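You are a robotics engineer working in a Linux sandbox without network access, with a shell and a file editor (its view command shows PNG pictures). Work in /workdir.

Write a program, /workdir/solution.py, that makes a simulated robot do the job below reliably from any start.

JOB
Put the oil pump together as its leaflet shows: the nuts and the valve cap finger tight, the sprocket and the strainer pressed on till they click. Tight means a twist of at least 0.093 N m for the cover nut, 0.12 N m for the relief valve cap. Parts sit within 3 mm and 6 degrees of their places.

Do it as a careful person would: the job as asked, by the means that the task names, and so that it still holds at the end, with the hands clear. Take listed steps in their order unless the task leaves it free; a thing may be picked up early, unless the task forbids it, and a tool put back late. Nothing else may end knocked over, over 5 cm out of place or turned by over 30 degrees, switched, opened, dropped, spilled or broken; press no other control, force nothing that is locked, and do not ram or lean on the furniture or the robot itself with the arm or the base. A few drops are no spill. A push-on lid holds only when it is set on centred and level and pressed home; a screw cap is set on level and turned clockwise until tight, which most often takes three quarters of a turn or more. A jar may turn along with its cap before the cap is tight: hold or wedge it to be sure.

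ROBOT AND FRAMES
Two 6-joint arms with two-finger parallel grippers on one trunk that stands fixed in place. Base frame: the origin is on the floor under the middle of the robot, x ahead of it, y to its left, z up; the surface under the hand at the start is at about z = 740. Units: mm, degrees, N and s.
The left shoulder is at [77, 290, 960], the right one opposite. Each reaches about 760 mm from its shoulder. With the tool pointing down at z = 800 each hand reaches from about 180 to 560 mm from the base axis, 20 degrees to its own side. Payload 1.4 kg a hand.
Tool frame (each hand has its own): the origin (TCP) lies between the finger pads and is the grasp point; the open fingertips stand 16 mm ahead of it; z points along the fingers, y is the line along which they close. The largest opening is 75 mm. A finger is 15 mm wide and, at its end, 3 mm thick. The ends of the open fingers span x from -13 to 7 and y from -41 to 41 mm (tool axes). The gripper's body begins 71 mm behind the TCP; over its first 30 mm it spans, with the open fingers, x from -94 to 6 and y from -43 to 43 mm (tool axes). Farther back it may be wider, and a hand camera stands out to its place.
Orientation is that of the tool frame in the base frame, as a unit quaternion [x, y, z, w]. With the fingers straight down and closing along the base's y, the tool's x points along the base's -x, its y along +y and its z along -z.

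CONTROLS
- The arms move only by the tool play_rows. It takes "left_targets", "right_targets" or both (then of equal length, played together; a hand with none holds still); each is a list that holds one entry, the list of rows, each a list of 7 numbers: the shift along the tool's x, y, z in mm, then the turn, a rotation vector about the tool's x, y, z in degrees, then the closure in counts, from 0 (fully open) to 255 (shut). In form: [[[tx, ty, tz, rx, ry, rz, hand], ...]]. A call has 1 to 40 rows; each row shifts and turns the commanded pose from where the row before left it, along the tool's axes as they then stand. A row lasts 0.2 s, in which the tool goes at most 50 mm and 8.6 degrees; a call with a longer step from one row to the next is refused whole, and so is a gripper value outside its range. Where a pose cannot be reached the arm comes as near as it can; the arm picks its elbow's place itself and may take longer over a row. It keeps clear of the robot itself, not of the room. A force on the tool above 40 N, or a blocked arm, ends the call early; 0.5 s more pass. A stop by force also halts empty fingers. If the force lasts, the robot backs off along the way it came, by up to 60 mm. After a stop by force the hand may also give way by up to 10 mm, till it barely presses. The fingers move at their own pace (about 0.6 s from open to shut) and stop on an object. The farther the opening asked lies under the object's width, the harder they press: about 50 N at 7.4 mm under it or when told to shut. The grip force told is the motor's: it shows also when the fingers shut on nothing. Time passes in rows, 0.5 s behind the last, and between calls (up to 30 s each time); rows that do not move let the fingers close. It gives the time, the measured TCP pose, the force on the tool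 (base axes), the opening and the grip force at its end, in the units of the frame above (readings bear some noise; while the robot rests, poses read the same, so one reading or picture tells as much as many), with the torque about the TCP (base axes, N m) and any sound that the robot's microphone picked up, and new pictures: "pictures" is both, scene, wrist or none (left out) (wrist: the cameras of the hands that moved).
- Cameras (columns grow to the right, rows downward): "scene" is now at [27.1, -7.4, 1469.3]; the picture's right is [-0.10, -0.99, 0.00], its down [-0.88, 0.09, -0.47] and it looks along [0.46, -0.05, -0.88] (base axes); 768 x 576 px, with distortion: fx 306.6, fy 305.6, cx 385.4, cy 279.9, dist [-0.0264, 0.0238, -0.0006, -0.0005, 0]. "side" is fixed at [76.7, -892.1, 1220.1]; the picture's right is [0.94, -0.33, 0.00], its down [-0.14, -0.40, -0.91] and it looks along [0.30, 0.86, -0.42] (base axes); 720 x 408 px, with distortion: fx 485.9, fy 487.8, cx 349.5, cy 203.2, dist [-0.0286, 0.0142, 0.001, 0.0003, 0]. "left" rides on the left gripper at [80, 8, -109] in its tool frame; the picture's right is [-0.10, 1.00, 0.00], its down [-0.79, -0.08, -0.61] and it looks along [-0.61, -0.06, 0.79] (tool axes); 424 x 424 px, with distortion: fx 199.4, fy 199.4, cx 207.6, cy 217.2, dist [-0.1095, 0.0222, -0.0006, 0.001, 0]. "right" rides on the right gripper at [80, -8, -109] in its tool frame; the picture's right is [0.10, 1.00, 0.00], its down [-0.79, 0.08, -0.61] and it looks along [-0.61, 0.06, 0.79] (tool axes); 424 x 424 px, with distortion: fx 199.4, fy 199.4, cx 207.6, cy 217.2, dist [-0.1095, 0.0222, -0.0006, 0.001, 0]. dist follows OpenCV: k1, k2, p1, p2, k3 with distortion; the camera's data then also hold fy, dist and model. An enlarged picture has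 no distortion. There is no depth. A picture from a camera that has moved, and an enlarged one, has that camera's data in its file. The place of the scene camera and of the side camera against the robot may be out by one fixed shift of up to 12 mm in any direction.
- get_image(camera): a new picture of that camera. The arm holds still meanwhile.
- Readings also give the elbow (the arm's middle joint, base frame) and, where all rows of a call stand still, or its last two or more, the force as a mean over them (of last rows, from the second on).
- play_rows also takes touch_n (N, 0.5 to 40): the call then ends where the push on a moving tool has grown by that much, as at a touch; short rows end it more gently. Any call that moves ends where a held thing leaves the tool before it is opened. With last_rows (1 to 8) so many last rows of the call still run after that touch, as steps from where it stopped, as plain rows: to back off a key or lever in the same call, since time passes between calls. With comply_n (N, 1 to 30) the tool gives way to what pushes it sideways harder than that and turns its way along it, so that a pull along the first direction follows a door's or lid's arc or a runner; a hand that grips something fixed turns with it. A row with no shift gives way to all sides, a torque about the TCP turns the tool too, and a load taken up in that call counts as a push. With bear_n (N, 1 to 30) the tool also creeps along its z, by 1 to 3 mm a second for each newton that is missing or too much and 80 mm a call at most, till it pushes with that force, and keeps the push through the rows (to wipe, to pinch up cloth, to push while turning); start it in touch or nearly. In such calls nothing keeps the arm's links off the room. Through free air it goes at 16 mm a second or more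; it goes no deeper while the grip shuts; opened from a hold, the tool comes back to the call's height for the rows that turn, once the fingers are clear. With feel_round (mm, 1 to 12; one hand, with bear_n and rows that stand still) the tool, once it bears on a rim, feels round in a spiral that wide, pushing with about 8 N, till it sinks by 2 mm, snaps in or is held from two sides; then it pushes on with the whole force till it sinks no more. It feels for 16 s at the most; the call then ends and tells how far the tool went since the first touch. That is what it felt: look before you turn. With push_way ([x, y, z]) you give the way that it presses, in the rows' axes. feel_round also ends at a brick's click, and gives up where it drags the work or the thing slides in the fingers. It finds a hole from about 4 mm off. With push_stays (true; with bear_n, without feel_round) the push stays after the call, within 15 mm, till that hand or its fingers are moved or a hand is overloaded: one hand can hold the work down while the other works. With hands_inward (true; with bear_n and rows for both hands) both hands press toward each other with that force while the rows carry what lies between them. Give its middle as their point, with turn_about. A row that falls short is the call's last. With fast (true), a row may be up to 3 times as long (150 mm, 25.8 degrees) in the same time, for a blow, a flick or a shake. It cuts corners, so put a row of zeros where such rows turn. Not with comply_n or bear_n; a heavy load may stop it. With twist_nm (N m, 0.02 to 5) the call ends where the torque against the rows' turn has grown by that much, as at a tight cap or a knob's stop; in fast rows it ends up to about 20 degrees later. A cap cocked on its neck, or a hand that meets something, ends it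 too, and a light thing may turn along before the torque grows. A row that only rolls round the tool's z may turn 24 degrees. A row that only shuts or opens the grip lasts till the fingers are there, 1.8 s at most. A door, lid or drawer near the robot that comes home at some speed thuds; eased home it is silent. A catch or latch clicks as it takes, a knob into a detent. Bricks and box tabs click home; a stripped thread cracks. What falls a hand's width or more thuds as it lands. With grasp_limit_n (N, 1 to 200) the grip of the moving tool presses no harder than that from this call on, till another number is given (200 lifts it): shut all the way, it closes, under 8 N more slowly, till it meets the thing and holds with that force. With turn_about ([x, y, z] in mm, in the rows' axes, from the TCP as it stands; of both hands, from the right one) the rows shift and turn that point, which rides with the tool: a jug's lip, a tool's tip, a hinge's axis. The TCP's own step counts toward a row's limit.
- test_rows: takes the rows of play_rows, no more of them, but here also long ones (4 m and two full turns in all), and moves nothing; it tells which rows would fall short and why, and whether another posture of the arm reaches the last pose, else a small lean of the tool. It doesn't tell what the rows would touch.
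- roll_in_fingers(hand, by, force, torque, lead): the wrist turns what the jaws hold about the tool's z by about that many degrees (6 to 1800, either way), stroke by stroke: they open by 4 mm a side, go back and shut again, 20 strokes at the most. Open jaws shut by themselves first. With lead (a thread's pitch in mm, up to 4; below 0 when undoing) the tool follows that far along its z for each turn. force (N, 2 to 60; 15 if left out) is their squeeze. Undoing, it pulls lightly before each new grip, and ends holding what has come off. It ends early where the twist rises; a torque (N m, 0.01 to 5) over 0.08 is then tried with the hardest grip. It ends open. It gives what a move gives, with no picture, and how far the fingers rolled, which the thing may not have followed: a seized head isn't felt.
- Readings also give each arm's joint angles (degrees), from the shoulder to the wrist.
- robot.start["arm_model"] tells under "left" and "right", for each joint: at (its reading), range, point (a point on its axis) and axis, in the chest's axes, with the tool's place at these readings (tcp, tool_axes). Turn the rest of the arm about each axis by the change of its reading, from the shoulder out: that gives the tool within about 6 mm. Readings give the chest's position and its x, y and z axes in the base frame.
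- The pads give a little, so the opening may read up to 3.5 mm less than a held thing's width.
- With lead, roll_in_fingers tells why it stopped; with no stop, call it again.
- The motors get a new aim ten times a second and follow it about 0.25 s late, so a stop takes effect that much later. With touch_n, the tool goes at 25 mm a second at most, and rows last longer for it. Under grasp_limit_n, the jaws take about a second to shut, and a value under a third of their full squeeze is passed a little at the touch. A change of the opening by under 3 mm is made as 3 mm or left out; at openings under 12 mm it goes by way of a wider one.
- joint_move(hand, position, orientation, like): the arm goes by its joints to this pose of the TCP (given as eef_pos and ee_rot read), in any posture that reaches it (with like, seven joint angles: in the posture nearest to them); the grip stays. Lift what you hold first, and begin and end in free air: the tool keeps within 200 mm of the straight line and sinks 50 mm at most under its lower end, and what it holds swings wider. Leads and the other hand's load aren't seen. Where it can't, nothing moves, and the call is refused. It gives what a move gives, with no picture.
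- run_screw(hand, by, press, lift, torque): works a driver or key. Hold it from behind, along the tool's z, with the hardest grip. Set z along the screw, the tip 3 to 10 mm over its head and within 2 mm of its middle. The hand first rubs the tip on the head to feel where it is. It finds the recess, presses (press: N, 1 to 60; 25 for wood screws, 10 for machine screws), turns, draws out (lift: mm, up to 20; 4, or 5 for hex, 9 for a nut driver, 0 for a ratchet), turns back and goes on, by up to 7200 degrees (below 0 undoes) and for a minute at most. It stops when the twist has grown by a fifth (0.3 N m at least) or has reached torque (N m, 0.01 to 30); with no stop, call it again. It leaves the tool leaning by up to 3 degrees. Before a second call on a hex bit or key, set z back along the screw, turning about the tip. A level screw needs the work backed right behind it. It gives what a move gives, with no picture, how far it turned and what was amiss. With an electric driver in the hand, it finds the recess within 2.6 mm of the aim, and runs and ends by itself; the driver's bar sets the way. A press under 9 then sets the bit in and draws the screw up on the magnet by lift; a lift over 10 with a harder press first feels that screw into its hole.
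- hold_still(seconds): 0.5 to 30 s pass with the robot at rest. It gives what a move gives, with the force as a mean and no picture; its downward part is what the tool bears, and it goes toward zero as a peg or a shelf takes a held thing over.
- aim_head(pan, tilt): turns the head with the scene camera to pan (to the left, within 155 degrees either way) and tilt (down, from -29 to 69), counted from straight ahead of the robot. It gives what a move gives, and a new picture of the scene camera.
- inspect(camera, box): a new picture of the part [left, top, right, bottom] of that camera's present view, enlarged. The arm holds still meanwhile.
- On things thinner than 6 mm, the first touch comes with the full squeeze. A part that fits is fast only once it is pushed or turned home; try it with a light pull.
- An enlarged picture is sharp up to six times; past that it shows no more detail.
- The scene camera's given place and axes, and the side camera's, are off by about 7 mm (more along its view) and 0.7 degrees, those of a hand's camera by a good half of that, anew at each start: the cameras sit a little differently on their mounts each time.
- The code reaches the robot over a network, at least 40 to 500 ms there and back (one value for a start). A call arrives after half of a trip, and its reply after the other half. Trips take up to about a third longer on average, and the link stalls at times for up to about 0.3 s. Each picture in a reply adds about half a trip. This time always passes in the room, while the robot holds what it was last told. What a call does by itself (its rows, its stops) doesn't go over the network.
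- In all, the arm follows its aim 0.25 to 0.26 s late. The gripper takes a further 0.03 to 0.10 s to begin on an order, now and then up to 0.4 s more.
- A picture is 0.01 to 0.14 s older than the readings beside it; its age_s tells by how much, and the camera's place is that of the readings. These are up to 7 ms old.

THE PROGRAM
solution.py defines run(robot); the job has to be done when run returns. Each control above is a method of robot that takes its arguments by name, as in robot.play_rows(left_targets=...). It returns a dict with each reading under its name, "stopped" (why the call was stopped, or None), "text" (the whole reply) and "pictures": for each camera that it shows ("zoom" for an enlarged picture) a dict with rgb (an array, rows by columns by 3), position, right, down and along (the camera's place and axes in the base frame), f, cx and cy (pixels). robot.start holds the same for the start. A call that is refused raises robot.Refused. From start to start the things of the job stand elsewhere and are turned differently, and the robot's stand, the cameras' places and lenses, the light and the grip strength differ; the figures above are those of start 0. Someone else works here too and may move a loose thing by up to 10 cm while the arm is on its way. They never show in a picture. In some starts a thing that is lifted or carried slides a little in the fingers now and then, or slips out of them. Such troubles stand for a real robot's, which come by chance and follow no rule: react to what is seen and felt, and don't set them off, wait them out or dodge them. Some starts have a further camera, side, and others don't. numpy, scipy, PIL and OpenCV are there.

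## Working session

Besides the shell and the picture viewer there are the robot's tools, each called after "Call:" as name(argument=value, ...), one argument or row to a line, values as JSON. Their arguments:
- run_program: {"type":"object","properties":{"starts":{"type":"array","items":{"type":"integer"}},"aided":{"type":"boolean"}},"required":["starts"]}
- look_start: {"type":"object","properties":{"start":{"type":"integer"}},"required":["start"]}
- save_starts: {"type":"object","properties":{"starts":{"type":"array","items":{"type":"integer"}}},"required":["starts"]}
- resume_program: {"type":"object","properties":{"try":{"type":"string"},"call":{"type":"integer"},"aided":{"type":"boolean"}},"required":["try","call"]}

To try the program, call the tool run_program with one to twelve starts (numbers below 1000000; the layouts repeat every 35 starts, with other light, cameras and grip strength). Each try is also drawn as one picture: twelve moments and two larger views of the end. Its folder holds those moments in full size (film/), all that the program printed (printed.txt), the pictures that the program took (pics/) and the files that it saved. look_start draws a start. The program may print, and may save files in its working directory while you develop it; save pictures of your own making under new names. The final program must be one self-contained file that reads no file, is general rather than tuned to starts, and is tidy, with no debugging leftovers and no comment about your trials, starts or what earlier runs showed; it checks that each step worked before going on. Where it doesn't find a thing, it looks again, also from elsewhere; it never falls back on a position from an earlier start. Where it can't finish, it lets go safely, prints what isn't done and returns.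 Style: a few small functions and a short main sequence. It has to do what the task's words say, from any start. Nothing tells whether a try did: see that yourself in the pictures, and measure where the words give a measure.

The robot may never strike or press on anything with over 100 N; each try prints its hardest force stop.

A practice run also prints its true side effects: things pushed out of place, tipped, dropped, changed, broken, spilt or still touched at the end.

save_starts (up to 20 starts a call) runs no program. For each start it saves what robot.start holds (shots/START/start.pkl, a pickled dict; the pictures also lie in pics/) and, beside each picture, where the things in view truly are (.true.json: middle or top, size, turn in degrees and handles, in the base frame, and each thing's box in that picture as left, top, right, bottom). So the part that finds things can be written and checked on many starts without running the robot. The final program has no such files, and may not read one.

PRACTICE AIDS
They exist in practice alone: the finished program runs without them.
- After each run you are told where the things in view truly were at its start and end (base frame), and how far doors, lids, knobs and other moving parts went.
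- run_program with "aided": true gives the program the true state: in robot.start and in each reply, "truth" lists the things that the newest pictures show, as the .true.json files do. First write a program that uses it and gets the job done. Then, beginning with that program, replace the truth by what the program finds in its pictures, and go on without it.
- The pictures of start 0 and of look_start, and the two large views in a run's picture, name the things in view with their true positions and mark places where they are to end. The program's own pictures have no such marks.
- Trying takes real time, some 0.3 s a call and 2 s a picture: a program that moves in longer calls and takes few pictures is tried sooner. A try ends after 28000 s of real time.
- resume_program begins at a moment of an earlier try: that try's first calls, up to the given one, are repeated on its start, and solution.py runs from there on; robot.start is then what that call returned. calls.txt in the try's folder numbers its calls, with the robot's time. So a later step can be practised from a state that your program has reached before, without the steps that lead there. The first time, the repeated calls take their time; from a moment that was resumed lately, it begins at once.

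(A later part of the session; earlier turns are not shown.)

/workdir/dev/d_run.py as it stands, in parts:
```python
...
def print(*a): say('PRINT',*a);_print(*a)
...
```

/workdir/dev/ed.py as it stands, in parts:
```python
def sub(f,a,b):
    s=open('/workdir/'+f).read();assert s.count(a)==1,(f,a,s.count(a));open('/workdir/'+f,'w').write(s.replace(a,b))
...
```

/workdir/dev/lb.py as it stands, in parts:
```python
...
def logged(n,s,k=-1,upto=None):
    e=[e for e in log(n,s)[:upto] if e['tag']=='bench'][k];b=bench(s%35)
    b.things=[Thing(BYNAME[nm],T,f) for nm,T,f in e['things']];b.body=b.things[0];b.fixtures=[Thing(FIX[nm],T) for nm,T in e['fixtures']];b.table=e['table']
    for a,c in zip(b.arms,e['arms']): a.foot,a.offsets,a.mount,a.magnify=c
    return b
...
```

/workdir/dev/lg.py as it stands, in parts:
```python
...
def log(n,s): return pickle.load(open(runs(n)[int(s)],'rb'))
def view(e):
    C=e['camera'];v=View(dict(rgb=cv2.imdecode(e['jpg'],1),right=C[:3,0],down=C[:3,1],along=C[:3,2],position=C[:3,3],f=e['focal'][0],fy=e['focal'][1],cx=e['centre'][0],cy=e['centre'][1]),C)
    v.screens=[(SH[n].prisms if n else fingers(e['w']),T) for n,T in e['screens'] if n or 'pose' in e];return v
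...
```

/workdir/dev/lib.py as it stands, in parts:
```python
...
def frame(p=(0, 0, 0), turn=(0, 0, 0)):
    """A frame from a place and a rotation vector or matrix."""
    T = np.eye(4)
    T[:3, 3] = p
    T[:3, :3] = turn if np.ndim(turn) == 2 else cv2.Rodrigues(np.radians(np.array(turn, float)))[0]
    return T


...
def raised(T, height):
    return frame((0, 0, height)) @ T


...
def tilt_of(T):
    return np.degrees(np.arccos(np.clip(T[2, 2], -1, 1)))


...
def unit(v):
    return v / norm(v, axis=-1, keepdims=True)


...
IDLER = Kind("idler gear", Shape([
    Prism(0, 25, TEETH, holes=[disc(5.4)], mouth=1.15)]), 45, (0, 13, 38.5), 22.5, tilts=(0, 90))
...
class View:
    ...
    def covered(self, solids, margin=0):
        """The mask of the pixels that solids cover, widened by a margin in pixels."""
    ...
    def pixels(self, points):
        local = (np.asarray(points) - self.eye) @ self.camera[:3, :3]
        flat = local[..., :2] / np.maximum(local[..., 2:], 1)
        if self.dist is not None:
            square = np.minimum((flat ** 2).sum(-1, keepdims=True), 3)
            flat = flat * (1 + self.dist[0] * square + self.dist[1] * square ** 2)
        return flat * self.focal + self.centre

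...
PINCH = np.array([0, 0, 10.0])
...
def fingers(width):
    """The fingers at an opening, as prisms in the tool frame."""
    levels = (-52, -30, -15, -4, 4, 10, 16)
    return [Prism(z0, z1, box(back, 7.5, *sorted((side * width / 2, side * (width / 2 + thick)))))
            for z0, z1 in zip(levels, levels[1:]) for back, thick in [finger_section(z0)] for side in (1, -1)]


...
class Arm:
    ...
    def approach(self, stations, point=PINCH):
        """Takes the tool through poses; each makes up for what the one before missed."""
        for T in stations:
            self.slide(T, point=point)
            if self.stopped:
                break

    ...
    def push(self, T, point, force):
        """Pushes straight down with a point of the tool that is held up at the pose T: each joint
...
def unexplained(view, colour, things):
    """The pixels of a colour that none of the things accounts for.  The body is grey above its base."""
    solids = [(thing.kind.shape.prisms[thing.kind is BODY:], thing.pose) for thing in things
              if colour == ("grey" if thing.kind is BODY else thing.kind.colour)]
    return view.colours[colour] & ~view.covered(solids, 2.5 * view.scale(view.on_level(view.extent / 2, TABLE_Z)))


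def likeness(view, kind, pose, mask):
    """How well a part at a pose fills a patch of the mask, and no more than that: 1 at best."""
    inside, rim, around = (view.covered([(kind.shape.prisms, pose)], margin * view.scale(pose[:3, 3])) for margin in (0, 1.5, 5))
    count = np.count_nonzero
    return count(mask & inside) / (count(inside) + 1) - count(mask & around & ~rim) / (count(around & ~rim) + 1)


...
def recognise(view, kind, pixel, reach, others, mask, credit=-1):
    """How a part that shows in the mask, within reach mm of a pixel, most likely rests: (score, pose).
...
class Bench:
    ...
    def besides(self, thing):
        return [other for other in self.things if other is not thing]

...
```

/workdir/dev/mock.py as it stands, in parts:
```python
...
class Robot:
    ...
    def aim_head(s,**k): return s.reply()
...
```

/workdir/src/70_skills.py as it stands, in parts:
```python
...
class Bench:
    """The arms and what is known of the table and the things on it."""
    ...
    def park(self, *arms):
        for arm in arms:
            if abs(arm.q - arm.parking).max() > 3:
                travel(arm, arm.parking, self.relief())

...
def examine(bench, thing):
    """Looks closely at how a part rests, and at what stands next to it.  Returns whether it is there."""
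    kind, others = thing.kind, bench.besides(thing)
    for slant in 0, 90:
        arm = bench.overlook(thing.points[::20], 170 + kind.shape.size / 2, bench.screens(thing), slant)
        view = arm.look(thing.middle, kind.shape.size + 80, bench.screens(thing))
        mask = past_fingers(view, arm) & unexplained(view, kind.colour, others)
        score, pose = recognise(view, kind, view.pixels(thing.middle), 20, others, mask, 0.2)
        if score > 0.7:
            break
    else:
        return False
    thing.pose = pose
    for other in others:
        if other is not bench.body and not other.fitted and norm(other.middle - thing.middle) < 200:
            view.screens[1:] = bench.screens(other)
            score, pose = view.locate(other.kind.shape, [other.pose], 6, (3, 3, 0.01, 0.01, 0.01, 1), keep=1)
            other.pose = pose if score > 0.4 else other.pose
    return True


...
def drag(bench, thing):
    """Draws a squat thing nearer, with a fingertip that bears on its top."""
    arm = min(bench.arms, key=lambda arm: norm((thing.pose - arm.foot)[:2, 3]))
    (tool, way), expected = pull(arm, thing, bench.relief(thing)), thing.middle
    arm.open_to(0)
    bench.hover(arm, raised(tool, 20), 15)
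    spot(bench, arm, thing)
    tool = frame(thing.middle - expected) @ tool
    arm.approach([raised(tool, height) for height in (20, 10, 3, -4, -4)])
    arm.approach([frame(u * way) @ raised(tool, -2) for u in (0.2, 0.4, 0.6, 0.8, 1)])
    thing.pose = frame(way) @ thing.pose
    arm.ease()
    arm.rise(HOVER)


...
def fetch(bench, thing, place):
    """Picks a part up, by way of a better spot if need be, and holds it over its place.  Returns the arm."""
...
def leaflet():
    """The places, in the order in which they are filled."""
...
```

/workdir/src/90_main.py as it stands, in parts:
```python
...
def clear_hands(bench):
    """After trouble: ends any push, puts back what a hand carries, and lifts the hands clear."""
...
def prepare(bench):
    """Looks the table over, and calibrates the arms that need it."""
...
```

```bash
cd /workdir; cat src/60_calibrate.py src/90_main.py; cat dev/build.py dev/d_run.py
```

```text
# ---------------------------------------------------------------- calibration

def viewpoints(arm, point, relief, far, clear):
    """Joint angles from which the hand's camera sees a point, and the camera's places from that point."""
    uniform, n = RANDOM.uniform, 6000
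    tools = spin(2, uniform(-180, 180, n)) @ spin(1, uniform(140, 210, n)) @ spin(0, uniform(-20, 20, n))
    eyes = -tools[:, :3, :3] @ unit(np.array([-0.42, 0, 0.9])) * uniform(*far, (n, 1))
    tools[:, :3, 3] = point + eyes - tools[:, :3, :3] @ arm.mount[:3, 3]
    q = arm.solve(tools)
    fit = (leeway(q) > 4) & (q[:, 2] > 45) & (q[:, 0] * arm.side < 45 + 60 * (point[0] < 200))
    fit[fit] = relief.headroom(tools[fit], finger_points(OPEN)) > clear
    return q[fit], eyes[fit]


def varied(q, eyes, count):
    """So many of the viewpoints: near ones, in postures as unlike each other as may be."""
    distance = norm(eyes, axis=1)
    chosen = [q[distance.argmin()]] if len(q) else []
    while 0 < len(chosen) < count:
        apart = np.min([norm((q - other) * (2, 2, 2, 1, 1, 0.6), axis=1) for other in chosen], 0)
        chosen.append(q[(apart - 0.3 * distance).argmax()])
    return sorted(chosen, key=lambda q: q[5])


def adjust(arm, body, pads, sights):
    """Fits the arm's foot, joint offsets and camera to what the camera saw: its own pads, and
    the body from several postures.  Returns by how many mm each sight is missed."""
    spread = np.r_[14, 12, 3, 0.6, 0.6, [2.5] * 6, [3.5] * 3, [0.3] * 3, 0.007]
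    centre = frame(body.kind.shape.middle)
    q, seen = (np.array(column) for column in zip(*sights))
    seen = seen @ centre

    def misses(x):
        x = x * spread
        arm.foot, arm.offsets = arm.stand @ frame(x[:3], (*x[3:5], 0)), x[5:11]
        arm.mount, arm.magnify = frame(x[11:14]) @ arm.bracket @ frame(turn=x[14:17]), 1 + x[17]
        deep = np.ones((4, 4))
        deep[2, 3] = arm.magnify
        gaps = inv(body.pose @ centre) @ arm.tool(q) @ arm.mount @ (seen * deep)
        turns = Rotation.from_matrix(gaps[:, :3, :3]).as_rotvec(degrees=True)
        return np.r_[gaps[:, :3, 3].ravel() / 0.6, turns.ravel() / 0.15,
                     (apply(arm.mount, pads * deep[:3, 3]) - PINCH) / 0.25, x / spread]

    x = least_squares(misses, np.zeros(18), max_nfev=15).x
    x = least_squares(misses, x, loss="soft_l1", f_scale=1.5, max_nfev=25).x
    return 0.6 * norm(misses(x)[:3 * len(q)].reshape(-1, 3), axis=1)


def calibrate(arm, body, relief, screens):
    """Learns where the hand and its camera truly are, by looking at the body from all round."""
    sights, pads = [], None
    arm.open_to(OPEN)
    postures, eyes = viewpoints(arm, body.middle, relief, (240, 420), 60)
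    ahead = arm.tool(postures)[:, 0, 3] > 200
    for q in varied(postures[ahead], eyes[ahead], 8):
        travel(arm, q, relief)
        if pads is None:
            view = arm.look(apply(arm.pose, PINCH), 105)
            view.screens = []
            score, T = view.locate(PADS, view.depths(arm.pose, 12, 9), 9, (4, 4, 4, 0.3, 0.3, 0.3), level=False)
            pads = apply(inv(view.camera) @ T, PINCH) if score > 0.6 else None
        view = arm.look(body.middle, 290 if sights else 350, screens)
        guesses = [turned_about(T, body.middle, (0, 0, yaw)) for T in view.depths(body.pose, 20, 3) for yaw in (-4, 0, 4)]
        score, T = view.locate(BODY.shape, guesses, 80, (25, 25, 25, 6, 6, 6), level=False, rough=25)
        if score > 0.48:
            seen = inv(view.camera) @ T
            seen[2, 3] /= arm.magnify
            sights.append((arm.q, seen))
            if pads is not None:
                misses = adjust(arm, body, pads, sights)
    if pads is None or len(sights) < 4 or np.sort(misses)[-2] > 4:
        raise Trouble(f"the {arm.name} hand's camera could not be calibrated")
    arm.calibrated = True


def find_platform(arms):
    """The robot's own platform in the scene camera's frame, whose shift the calibrated arms tell."""
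    q = np.array([0, 20, 110, 50, 0, 0])
    shift = np.mean([arm.tool(q) - arm.stand @ forward(q) for arm in arms], 0)[:2, 3]
    return Thing(PLATFORM.kind, frame((*shift, 0)))




# ---------------------------------------------------------------- the job

def clear_hands(bench):
    """After trouble: ends any push, puts back what a hand carries, and lifts the hands clear."""
    for arm in bench.arms:
        if abs(arm.q - arm.parking).max() > 5 or arm.load:
            arm.ease()
            if arm.load and arm.width > 4 and not arm.load.fitted:
                with suppress(Trouble):
                    arm.rise(15)
                    set_down(bench, arm, arm.load.origin)
            arm.load = None
            arm.open_to(arm.width + 2 * GAP)
            with suppress(Trouble):
                arm.rise(HOVER)


def prepare(bench):
    """Looks the table over, and calibrates the arms that need it."""
    survey(bench)
    for arm in bench.arms:
        if not arm.calibrated:
            calibrate(arm, bench.body, bench.relief(), [thing.solid for thing in bench.fitted])
            bench.park(arm)
    bench.fixtures[0] = find_platform(bench.arms)


def fill(bench, place):
    """Fills a place.  After trouble it looks at everything anew and tries again.  Returns whether it worked."""
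    for attempt in range(8):
        bench.whim = 2 * max(attempt - 1, 0)
        try:
            if attempt or bench.body is None:
                prepare(bench)
            mount(bench, place)
            return True
        except (Trouble, bench.robot.Refused) as trouble:
            print(f"Attempt {attempt + 1} at the {place.kind.name}: {trouble}.")
            with suppress(Trouble, bench.robot.Refused):
                clear_hands(bench)
    return False


def run(robot):
    bench, places = Bench(robot), leaflet()
    for place in places:
        if not fill(bench, place):
            break
    with suppress(Trouble, robot.Refused):
        bench.park(*bench.arms)
    undone = [place.kind.name for place in places if not place.fast]
    print(f"Not done: {', '.join(undone)}." if undone else "The oil pump is assembled.")
import sys,glob
main=sys.argv[1] if len(sys.argv)>1 else None
fs=[f for f in sorted(glob.glob('/workdir/src/[0-8]*.py'))]
lib=''.join(open(f).read() for f in fs)
open('/workdir/dev/lib.py','w').write(lib)
if main!='lib':
    src=lib+(open('/workdir/src/90_main.py').read() if glob.glob('/workdir/src/90_main.py') else '')
    if main: src+=''.join('\n'+open('/workdir/dev/'+m).read() for m in sys.argv[1:])
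    compile(src,'solution.py','exec'); open('/workdir/solution.py','w').write(src)
B=[];_run=run;_print=print
def print(*a): say('PRINT',*a);_print(*a)
def status(b,arm,label):
    thing=arm.load;P=inv(b.body.pose)@arm.pose@thing.held;r=arm.reply
    say(f"  {label}: at",P[:3,3],'tilt %.1f'%tilt_of(P),'yaw %.0f'%yaw_of(P),'F',r[arm.name+'_force'],'Mz',r[arm.name+'_wrist_torque'][2],'w',arm.width,'lag %.1f'%arm.lag,(arm.stopped or '')[:40],r.get('heard') or '')
_settle=settle
def settle(b,arm,place):
    h=_settle(b,arm,place);say('  seen %.2f'%[e for e in LOG if e['tag']=='look'][-1]['fits'][0][2],'high %.1f'%(-99 if h is None else h),twist(inv(b.body.pose)@place.part.pose));return h
_overview=overview
def overview(robot):
    tr=robot.aim_head(pan=0,tilt=60).get('truth');v=_overview(robot);LOG.append(dict(tag='overview',truth=tr,jpg=cv2.imencode('.jpg',v.rgb,[cv2.IMWRITE_JPEG_QUALITY,97,cv2.IMWRITE_JPEG_SAMPLING_FACTOR,cv2.IMWRITE_JPEG_SAMPLING_FACTOR_444])[1],camera=v.camera,focal=v.focal,centre=v.centre));return v
def state(b): return dict(tag='bench',body=b.body.pose,things=[(t.kind.name,t.pose,t.fitted) for t in b.things],fixtures=[(t.kind.name,t.pose) for t in b.fixtures],correction=b.correction,table=b.table,arms=[(a.foot,a.offsets,a.mount,a.magnify) for a in b.arms])
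_survey=survey
def survey(b):
    B[:]=[b];_survey(b);LOG.append(state(b));say('survey',len([t for t in b.things if t.kind.grip]),'parts',[f'{t.kind.name} {tilt_of(t.pose):.0f}' for t in b.things if tilt_of(t.pose)>5])
_adjust=adjust
def adjust(arm,*a): arm.misses=_adjust(arm,*a);return arm.misses
_calibrate=calibrate
def calibrate(a,*x):
    try: _calibrate(a,*x)
    finally: say(a.name,'cal',getattr(a,'misses',None),'foot',(a.foot-a.stand)[:3,3],'off',a.offsets,'mag %.4f'%a.magnify)
_recognise=recognise
def recognise(v,kind,*a):
    r=_recognise(v,kind,*a)
    if hasattr(v,'entry'): v.entry['fits']=[(NAMES[id(kind.shape)],r[1],*r)];say('  recognised',kind.name,'%.2f'%r[0],r[1][:3,3],'tilt %.0f'%tilt_of(r[1]),'low %.1f'%kind.shape.lowest(r[1]))
    return r
_examine=examine
def examine(b,t):
    p=t.middle;r=_examine(b,t);say('  moved by',t.middle-p,r);LOG.append(state(b));return r
_mount=mount
def mount(b,place): say('>>',place.kind.name,'t',max(a.reply['time_s'] for a in b.arms));_mount(b,place)
def run(robot):
    try: _run(robot)
    except Exception: print('Trace',traceback.format_exc()[-900:])
    finally: dump()
_run0=_run
HOME={'drive gear':[(-16,0,798)],'idler gear':[(16,0,779)],'pump cover':[(0,0,807)],'relief plunger':[(94,0,767)],'relief spring':[(94,0,792)],'cover nut':[(*s,806) for s in STUDS],'drive sprocket':[(-16,0,833)],'relief valve cap':[(94,0,816)],'pickup strainer':[(-92,0,806)]}
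def _run(robot):
    _run0(robot)
    tr=robot.aim_head(pan=0,tilt=60).get('truth') or []
    for b in [t for t in tr if t['name']=='oil pump body']:
        T=inv(frame((*b['centre'][:2],0),(0,0,b['yaw'])))
        rows=[(min(norm(apply(T,t['centre'])-h) for h in HOME[t['name']]),t['tilt'],t['name']) for t in tr if t['name'] in HOME]
        _print('END',len(rows),'parts, worst %.1f mm %s;'%max(rows)[::2],'tilts',[(n,t) for _,t,n in rows if t>1])
```

```bash
cd /workdir/dev; cat lb.py lg.py pick.py says.py d_log.py ed.py
```

```text
"""bench from a log"""
from study4 import *
def logged(n,s,k=-1,upto=None):
    e=[e for e in log(n,s)[:upto] if e['tag']=='bench'][k];b=bench(s%35)
    b.things=[Thing(BYNAME[nm],T,f) for nm,T,f in e['things']];b.body=b.things[0];b.fixtures=[Thing(FIX[nm],T) for nm,T in e['fixtures']];b.table=e['table']
    for a,c in zip(b.arms,e['arms']): a.foot,a.offsets,a.mount,a.magnify=c
    return b
def why(b,t,grip=None):
    K=t.kind;grip=grip or K.grip;rel=b.relief(t);G=grasps(t,grip);T=(t.pose@G).reshape(-1,4,4);print(K.name,t.pose[:3,3],'axis',t.pose[:3,2]*10)
    for a in b.arms:
        r0=leeway(a.solve(T));r1=leeway(a.solve(raised(T,30)));f=rel.above(rel.fine,T,finger_points(round(grip[2]+10)));p=rel.above(rel.coarse,T,PALM);pf=rel.above(rel.near,T,PALM)
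        sc=np.nan_to_num(np.minimum(np.minimum(r0,f),pf),nan=-999)
        for i in np.argsort(-sc)[:4]:
            if sc[i]>-900: print('   ',a.name,'lean %.0f'%(180-tilt_of(T[i])),'leeway %.0f %.0f fingers %.0f palm %.0f near %.0f'%(r0[i],r1[i],f[i],p[i],pf[i]),a.solve(T[i]).round())
if __name__=='__main__':
    b=logged(19,86,2)
    for t in b.things:
        if t.kind.grip and t.pose[0,3]>690: why(b,t)
from lib import *
import sys,pickle,glob
sys.path.insert(0,'/workdir/dev')
from mont import mont
np.set_printoptions(precision=1,suppress=True,linewidth=200)
KINDS={'oil pump body':BODY,'drive gear':DRIVE,'idler gear':IDLER,'pump cover':COVER,'relief plunger':PLUNGER,'relief spring':SPRING,'cover nut':NUT,'drive sprocket':SPROCKET,'relief valve cap':CAP,'pickup strainer':STRAINER,'gear board':GEAR_BOARD,'valve board':VALVE_BOARD}
SH={k:v.shape for k,v in KINDS.items()};SH['pads']=PADS;SH['platform']=PLATFORM.kind.shape
def runs(n): return {int(p.split('start')[1].split('/')[0]):p for p in sorted(glob.glob(f'/workdir/runs/{int(n):03d}_start*/log.pkl'))}
def log(n,s): return pickle.load(open(runs(n)[int(s)],'rb'))
def view(e):
    C=e['camera'];v=View(dict(rgb=cv2.imdecode(e['jpg'],1),right=C[:3,0],down=C[:3,1],along=C[:3,2],position=C[:3,3],f=e['focal'][0],fy=e['focal'][1],cx=e['centre'][0],cy=e['centre'][1]),C)
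    v.screens=[(SH[n].prisms if n else fingers(e['w']),T) for n,T in e['screens'] if n or 'pose' in e];return v
def overlay(e,size=424,raw=False,guess=False):
    v=view(e);k=size/v.rgb.shape[1];im=cv2.resize(v.rgb,None,fx=k,fy=k,interpolation=cv2.INTER_CUBIC)
    for name,G,sc,T in [] if raw else e['fits']:
        if name not in SH: continue
        if name=='pads': v.screens=[]
        for P,col in [(G,(255,0,255))]*guess+[(T,(0,255,0))]:
            for p in v.trace(SH[name],P,500)[1]: cv2.circle(im,tuple(int(round(c)) for c in ((p+.5)*k-.5)*8),4,col,-1,cv2.LINE_AA,3)
    return im
def looks(L,idx,cols=4,size=424,**k):
    mont([overlay(L[i],size,**k) for i in idx],cols,'/workdir/dev/v.png',None,[f"{i} {L[i]['by'][-1]} "+' '.join(f"{f[2]:.2f}" for f in L[i]['fits']) for i in idx])
def table(L,a=0,b=None,short=False):
    for i,e in list(enumerate(L))[a:b]:
        if e['tag']=='say': print(i,e['text'])
        elif e['tag']=='look': print(i,'LOOK',e['by'][-1],[(f[0],round(f[2],2),str(twist(frame(-apply(f[1],SH[f[0]].middle))@f[3]@inv(f[1])@frame(apply(f[1],SH[f[0]].middle))))) for f in e['fits'] if f[0] in SH][:3])
        elif e['tag']=='move' and not short: print(i,e['hand'][0],'/'.join(x for x in e['by'][-5:] if x not in('play','follow','note'))[-24:],apply(e['pose'],PINCH),*(('err',apply(e['pose'],PINCH)-apply(e['wantpose'],PINCH)) if 'wantpose' in e else ()),'F',np.array(e['F']),'Mz',e['M'][2],'w',e['w'],(e['stopped'] or '')[:90],e['extra'] or '')
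if __name__=='__main__':
    L=log(sys.argv[2],sys.argv[3]);A=[int(x) for x in sys.argv[4:]]
    if sys.argv[1]=='t': table(L,*A)
    elif sys.argv[1]=='s': table(L,*A,short=True)
    else:
        idx=[i for i,e in list(enumerate(L))[slice(*A) if len(A)==2 else slice(None)] if e['tag']=='look'] if len(A) in(0,2) else A
        looks(L,idx,cols=min(len(idx),5 if len(idx)>8 else 4),size=380 if len(idx)>8 else 424,raw=sys.argv[1]=='r',guess=sys.argv[1]=='g')
from lg import *
out=[]
for a in sys.argv[2:]:
    s,i=a.split(':');L=log(sys.argv[1],s)
    for j in i.split(','): out.append(L[int(j)])
n=len(out);looks(out,list(range(n)),min(n,5),380,guess=True)
from lg import *
for s in [int(x) for x in sys.argv[2:]] or runs(sys.argv[1]):
    print('=====',s)
    for i,e in enumerate(log(sys.argv[1],s)):
        if e['tag']=='say': print(i,e['text'][:260])
import pickle,time,traceback,inspect as _insp
LOG=[];T0=time.process_time()
KINDS={'oil pump body':BODY,'drive gear':DRIVE,'idler gear':IDLER,'pump cover':COVER,'relief plunger':PLUNGER,'relief spring':SPRING,'cover nut':NUT,'drive sprocket':SPROCKET,'relief valve cap':CAP,'pickup strainer':STRAINER,'gear board':GEAR_BOARD,'valve board':VALVE_BOARD,'platform':PLATFORM.kind}
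NAMES={id(v.shape):k for k,v in KINDS.items()};NAMES[id(PADS)]='pads'
np.set_printoptions(precision=1,suppress=True,linewidth=200)
def _stack(): return [f.name for f in traceback.extract_stack()[:-2] if f.name not in('<module>','run','<genexpr>','<lambda>') and not f.name.startswith('_')][-6:]
def say(*a): LOG.append(dict(tag='say',text=' '.join(map(str,a))))
_note=Arm.note
def note(s,r):
    _note(s,r);s.reply=r
    LOG.append(dict(tag='move',hand=s.name,t=r['time_s'],q=s.q.copy(),pose=s.pose,w=s.width,F=r[s.name+'_force'],M=r[s.name+'_wrist_torque'],stopped=s.stopped,by=_stack(),text=r.get('text'),extra={k:v for k,v in r.items() if not k.startswith(('left','right','chest','head','stopped')) and k not in('pictures','text','arm_model','truth','stopped','time_s')}))
Arm.note=note
_play=Arm.play
def play(s,frames=(),*a,**k):
    aim=frames[-1] if len(frames) else s.aim
    _play(s,frames,*a,**k);LOG[-1]['aim']=aim;LOG[-1]['opt']=k
Arm.play=play
_slide=Arm.slide
def slide(s,T,*a,**k):
    _slide(s,T,*a,**k);LOG[-1]['point']=a[1] if len(a)>1 else k.get('point',PINCH);LOG[-1]['wantpose']=T
Arm.slide=slide
_look=Arm.look
def look(s,*a,**k):
    v=_look(s,*a,**k)
    v.entry=dict(tag='look',hand=s.name,by=_stack(),jpg=cv2.imencode('.jpg',v.rgb,[cv2.IMWRITE_JPEG_QUALITY,95,cv2.IMWRITE_JPEG_SAMPLING_FACTOR,cv2.IMWRITE_JPEG_SAMPLING_FACTOR_444])[1],camera=v.camera,focal=v.focal,centre=v.centre,pose=s.pose,q=s.q.copy(),w=s.width,fits=[],
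        screens=[(next((n for n,K in KINDS.items() if K.shape.prisms is p),None),T) for p,T in v.screens]);LOG.append(v.entry);return v
Arm.look=look
_locate=View.locate
def locate(s,shape,guesses,*a,**k):
    r=_locate(s,shape,guesses,*a,**k)
    if hasattr(s,'entry'): s.entry['fits'].append((NAMES.get(id(shape)),guesses[0],*r))
    return r
View.locate=locate
_plan=plan
def plan(b,thing,*a,**k):
    t=time.process_time();r=_plan(b,thing,*a,**k);x=r[0];thing=x.thing;lean=lambda T:round(180-tilt_of(T))
    LOG.append(dict(tag='say',text=f"plan {thing.kind.name} {x.arm.name} final={r[1]} grip {x.grip[1]} tilt {tilt_of(thing.pose):.0f}>{tilt_of(x.goal):.0f} cost {x.cost:.1f} lean {lean(thing.pose@x.grasp)}>{lean(x.goal@x.grasp)} q {x.arm.solve(thing.pose@x.grasp).round()} {x.arm.solve(x.goal@x.grasp).round()} {time.process_time()-t:.1f}s"));return r
def dump():
    pickle.dump(LOG,open('log.pkl','wb'));_print('MB',__import__('resource').getrusage(0).ru_maxrss//1024,'cpu',round(time.process_time()-T0),'calls',sum(e['tag']=='move' for e in LOG),'looks',sum(e['tag']=='look' for e in LOG))
def sub(f,a,b):
    s=open('/workdir/'+f).read();assert s.count(a)==1,(f,a,s.count(a));open('/workdir/'+f,'w').write(s.replace(a,b))
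def cut(f,a,b,new):
    s=open('/workdir/'+f).read();i=s.index(a);j=s.index(b,i) if b else len(s);open('/workdir/'+f,'w').write(s[:i]+new+s[j:])
```

```bash
cd /workdir/dev; export OPENBLAS_NUM_THREADS=1; python3 says.py 29 191 | cut -c1-190 | grep -n -v "moved by" | tail -60
```

```text
8:57 plan drive gear right final=True grip 65 tilt 0>0 cost 3.2 lean 24>24 q [32. 54. 62. 39.  2. -0.] [19. 34. 93. 28.  2. -1.] 0.0s
9:83   fed [ 0.5 -0.1  4.7] over 6: at [-13.9  -0.5  14.6] tilt 0.4 yaw 71 F [-3.2, 0.9, 8.0] Mz -0.04 w 11.2 lag 10.0  
10:89   seen 0.65 high 0.1 [-16.3   0.1  16.3   0.4   0.1  71.7]
11:90 >> idler gear t 192.1
12:94   recognised idler gear 0.86 [730.6 117.8 741.6] tilt 0 low 741.6
14:115   recognised idler gear 0.45 [696.4 101.2 758.5] tilt 89 low 738.9
15:118   recognised idler gear 0.35 [690.9 123.  758.1] tilt 88 low 738.7
17:121 PRINT Attempt 1 at the idler gear: the idler gear is not where it was.
18:132 survey 11 parts ['strainer 75']
19:133 >> idler gear t 267.8
20:136   recognised idler gear 0.73 [728.7 117.1 741.7] tilt 0 low 741.7
22:157   recognised idler gear 0.42 [648.9 120.1 757.6] tilt 86 low 738.1
23:160   recognised idler gear 0.42 [662.5 122.3 757.9] tilt 87 low 738.4
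25:163 PRINT Attempt 2 at the idler gear: the idler gear is not where it was.
26:174 survey 11 parts ['strainer 75']
27:175 >> idler gear t 355.4
28:178   recognised idler gear 0.77 [726.3 115.5 742.1] tilt 0 low 742.1
30:183   recognised idler gear 0.82 [724.  115.7 741.5] tilt 0 low 741.5
32:204   recognised idler gear 0.25 [698.7  73.6 764.3] tilt 92 low 744.0
33:207   recognised idler gear 0.30 [661.  113.  781.3] tilt 88 low 762.2
35:210 PRINT Attempt 3 at the idler gear: the idler gear is not where it was.
36:221 survey 11 parts ['strainer 75']
37:222 >> idler gear t 447.4
38:225   recognised idler gear 0.83 [723.5 115.8 742.1] tilt 0 low 742.1
40:230   recognised idler gear 0.75 [724.5 115.5 742.4] tilt 0 low 742.4
42:251   recognised idler gear 0.42 [675.4  94.5 758.4] tilt 90 low 738.6
43:254   recognised idler gear 0.33 [712.  111.2 740.2] tilt 0 low 740.2
45:257 PRINT Attempt 4 at the idler gear: the idler gear is not where it was.
46:268 survey 11 parts ['strainer 75']
47:269 >> idler gear t 540.1
48:272   recognised idler gear 0.80 [721.8 114.4 741.7] tilt 0 low 741.7
50:277   recognised idler gear 0.72 [719.9 114.9 741.3] tilt 0 low 741.3
52:298   recognised idler gear 0.49 [694.1 110.1 758.9] tilt 89 low 739.4
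53:301   recognised idler gear 0.43 [665.7  96.3 758.8] tilt 5 low 757.0
55:304 PRINT Attempt 5 at the idler gear: the idler gear is not where it was.
56:316 survey 11 parts ['strainer 75']
57:317 >> idler gear t 638.2
58:320   recognised idler gear 0.83 [714.1 112.3 741.9] tilt 0 low 741.8
60:325   recognised idler gear 0.82 [715.9 114.3 741.9] tilt 0 low 741.9
62:346   recognised idler gear 0.56 [706.2 109.1 739.8] tilt 0 low 739.8
63:349   recognised idler gear 0.39 [643.3  86.1 774.6] tilt 89 low 755.0
65:352 PRINT Attempt 6 at the idler gear: the idler gear is not where it was.
66:363 survey 11 parts ['strainer 75']
67:364 >> idler gear t 732.4
68:367   recognised idler gear 0.92 [704.1 107.4 741.6] tilt 0 low 741.5
70:374   recognised idler gear 0.71 [701.9 108.8 741.3] tilt 0 low 741.3
72:396   recognised idler gear 0.50 [634.5 112.6 776.8] tilt 91 low 757.0
73:399   recognised idler gear 0.46 [646.9 112.4 761.3] tilt 7 low 759.0
75:402 PRINT Attempt 7 at the idler gear: the idler gear is not where it was.
76:413 survey 11 parts ['strainer 75']
77:414 >> idler gear t 843.8
78:417   recognised idler gear 0.84 [691.9 105.6 741.5] tilt 0 low 741.5
80:422   recognised idler gear 0.77 [690.9 103.5 741.5] tilt 0 low 741.5
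82:425 plan idler gear left final=True grip 13 tilt 0>0 cost 32.5 lean 52>52 q [-19.  79.  40.  16.  -2.  -4.] [-45.  70.  47.  18. -11. -11.] 0.1s
83:462   fed [  0.3  -0.4 -19. ] over 0: at [17.1 -1.5 59.4] tilt 0.8 yaw -4 F [0.8, -0.8, -0.4] Mz -0.01 w 36.0 lag -9.0  
84:475   fed [  0.1   0.1 -20.5] over 0: at [17.4 -0.6 57.8] tilt 1.0 yaw -4 F [1.6, -1.7, -0.7] Mz 0.01 w 36.0 lag -10.5  
85:486   fed [  0.5  -0.3 -18.8] over 0: at [18.8  0.6 59.7] tilt 1.2 yaw -4 F [1.2, -1.6, -0.8] Mz 0.02 w 36.0 lag -12.7  
86:497   fed [ -0.    0.2 -22.7] over 0: at [16.9  0.1 55.4] tilt 0.3 yaw -4 F [1.1, -1.3, 0.4] Mz 0.03 w 36.0 lag -7.5  
87:500 PRINT Attempt 8 at the idler gear: the idler gear does not go into its place.
88:507 PRINT Not done: idler gear, cover, nut, nut, nut, plunger, spring, valve cap, sprocket, strainer.
```

```bash
cd /workdir/dev; export OPENBLAS_NUM_THREADS=1; cp -r ../src /tmp/src_before_e9; cat > t.py <<'E'
from lb import *
import lib
for s,idx in ((296,(115,118,136,139)),(226,(182,)),(191,(94,136,178,183,230,277,374))):
    L=log(29,s)
    for i in idx:
        while L[i]['tag']!='look': i-=1
        e=L[i];b=logged(29,s,-1,i);v=view(e);th=[t for t in b.things if t.kind is IDLER][0];others=b.besides(th)
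        ray=unit(th.middle-v.eye)
        out=[]
        for extra in ([],b.fixtures[2:]):
            mask=~v.covered([(fingers(e['w']),e['pose'])],8)&unexplained(v,'grey',others+extra)
            sc,P=recognise(v,IDLER,v.pixels(th.middle),20,others,mask,0.2)
            out.append('%.2f like %.2f tilt %.0f %s'%(sc,likeness(v,IDLER,P,mask),tilt_of(P),P[:3,3]))
        print(s,i,'ray z %.2f'%ray[2],'dist %.0f'%norm(th.middle-v.eye),out)
E
python3 build.py lib; python3 t.py
```

```text
296 115 ray z -0.43 dist 259 ['0.70 like 0.39 tilt 91 [799.9 224.3 764.6]', '0.67 like 0.02 tilt 0 [754.4 204.8 742.7]']
296 118 ray z -0.45 dist 251 ['0.65 like -0.03 tilt 0 [757.1 204.1 741.7]', '0.65 like 0.05 tilt 0 [757.1 204.1 741.7]']
296 136 ray z -0.41 dist 231 ['0.59 like -0.08 tilt 0 [757.2 201.8 742.3]', '0.59 like 0.00 tilt 0 [757.2 201.8 742.3]']
296 139 ray z -0.42 dist 257 ['0.67 like -0.06 tilt 0 [754.3 204.9 743.3]', '0.67 like 0.00 tilt 0 [754.3 204.9 743.3]']
226 182 ray z -0.42 dist 241 ['0.64 like 0.10 tilt 0 [719.4  84.  741.2]', '0.64 like 0.20 tilt 0 [719.4  84.  741.2]']
191 93 ray z -0.44 dist 247 ['0.86 like 0.11 tilt 0 [730.7 117.7 741.6]', '0.86 like 0.11 tilt 0 [730.7 117.7 741.6]']
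191 135 ray z -0.41 dist 230 ['0.74 like 0.02 tilt 0 [728.7 117.1 741.7]', '0.74 like 0.16 tilt 0 [728.7 117.1 741.7]']
191 177 ray z -0.43 dist 262 ['0.77 like 0.12 tilt 0 [726.3 115.5 742.1]', '0.78 like 0.20 tilt 0 [726.3 115.5 742.1]']
191 182 ray z -0.42 dist 262 ['0.82 like 0.20 tilt 0 [724.1 115.6 741.5]', '0.83 like 0.21 tilt 0 [724.1 115.6 741.5]']
191 229 ray z -0.44 dist 257 ['0.75 like 0.17 tilt 0 [724.5 115.5 742.4]', '0.77 like 0.22 tilt 0 [724.5 115.5 742.4]']
191 276 ray z -0.39 dist 258 ['0.72 like 0.05 tilt 0 [720.  114.9 741.2]', '0.72 like 0.19 tilt 0 [720.  114.9 741.2]']
191 373 ray z -0.43 dist 285 ['0.71 like 0.22 tilt 0 [701.9 108.8 741.3]', '0.71 like 0.22 tilt 0 [701.9 108.8 741.3]']
```

```bash
cd /workdir/dev; export OPENBLAS_NUM_THREADS=1; python3 - <<'E'
from ed import *
sub('src/70_skills.py','''        score, pose = recognise(view, kind, view.pixels(thing.middle), 20, others, mask, 0.2)
''','''        sides_only = unit(view.eye - thing.middle)[2] < 0.6  # they take on the table's colour
        score, pose = recognise(view, kind, view.pixels(thing.middle), 20, others, mask, 0.35 if sides_only else 0.2)
''')
sub('src/70_skills.py','''    arm.approach([raised(tool, height) for height in (20, 10, 3, -4, -4)])
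    arm.approach([frame(u * way) @ raised(tool, -2) for u in (0.2, 0.4, 0.6, 0.8, 1)])
''','''    arm.approach([raised(tool, height) for height in (20, 10, 3)])
    for u in np.linspace(0, 1, 6):
        arm.push(frame(u * way) @ tool, PINCH, FORCE[0])
''')
E
cat > d_drag.py <<'E'
FORCE=[6]
_drag=drag
def where(robot): return [(np.round(t['centre']),round(t['tilt'])) for t in robot.aim_head(pan=0,tilt=60).get('truth') or [] if t['name']=='idler gear']
def drag(b,t):
    _drag(b,t);b.park(*b.arms);_print('dragged F',FORCE,'expected',t.middle,'true',where(b.robot))
def _run(robot):
    FORCE[0]=(4,7,10)[int(robot.start['pictures']['scene']['rgb'].sum())%3]
    b=Bench(robot);prepare(b);_print('start',where(robot))
    for k in range(2):
        try:
            if k: prepare(b)
            t=[t for t in b.things if t.kind is IDLER][0]
            arm=fetch(b,t,leaflet()[1]);_print('fetched',arm.q,'lean',180-tilt_of(arm.pose));break
        except Trouble as e: _print(e);clear_hands(b)
E
python3 build.py d_log.py d_run.py d_drag.py
```

```text
(no output)
```

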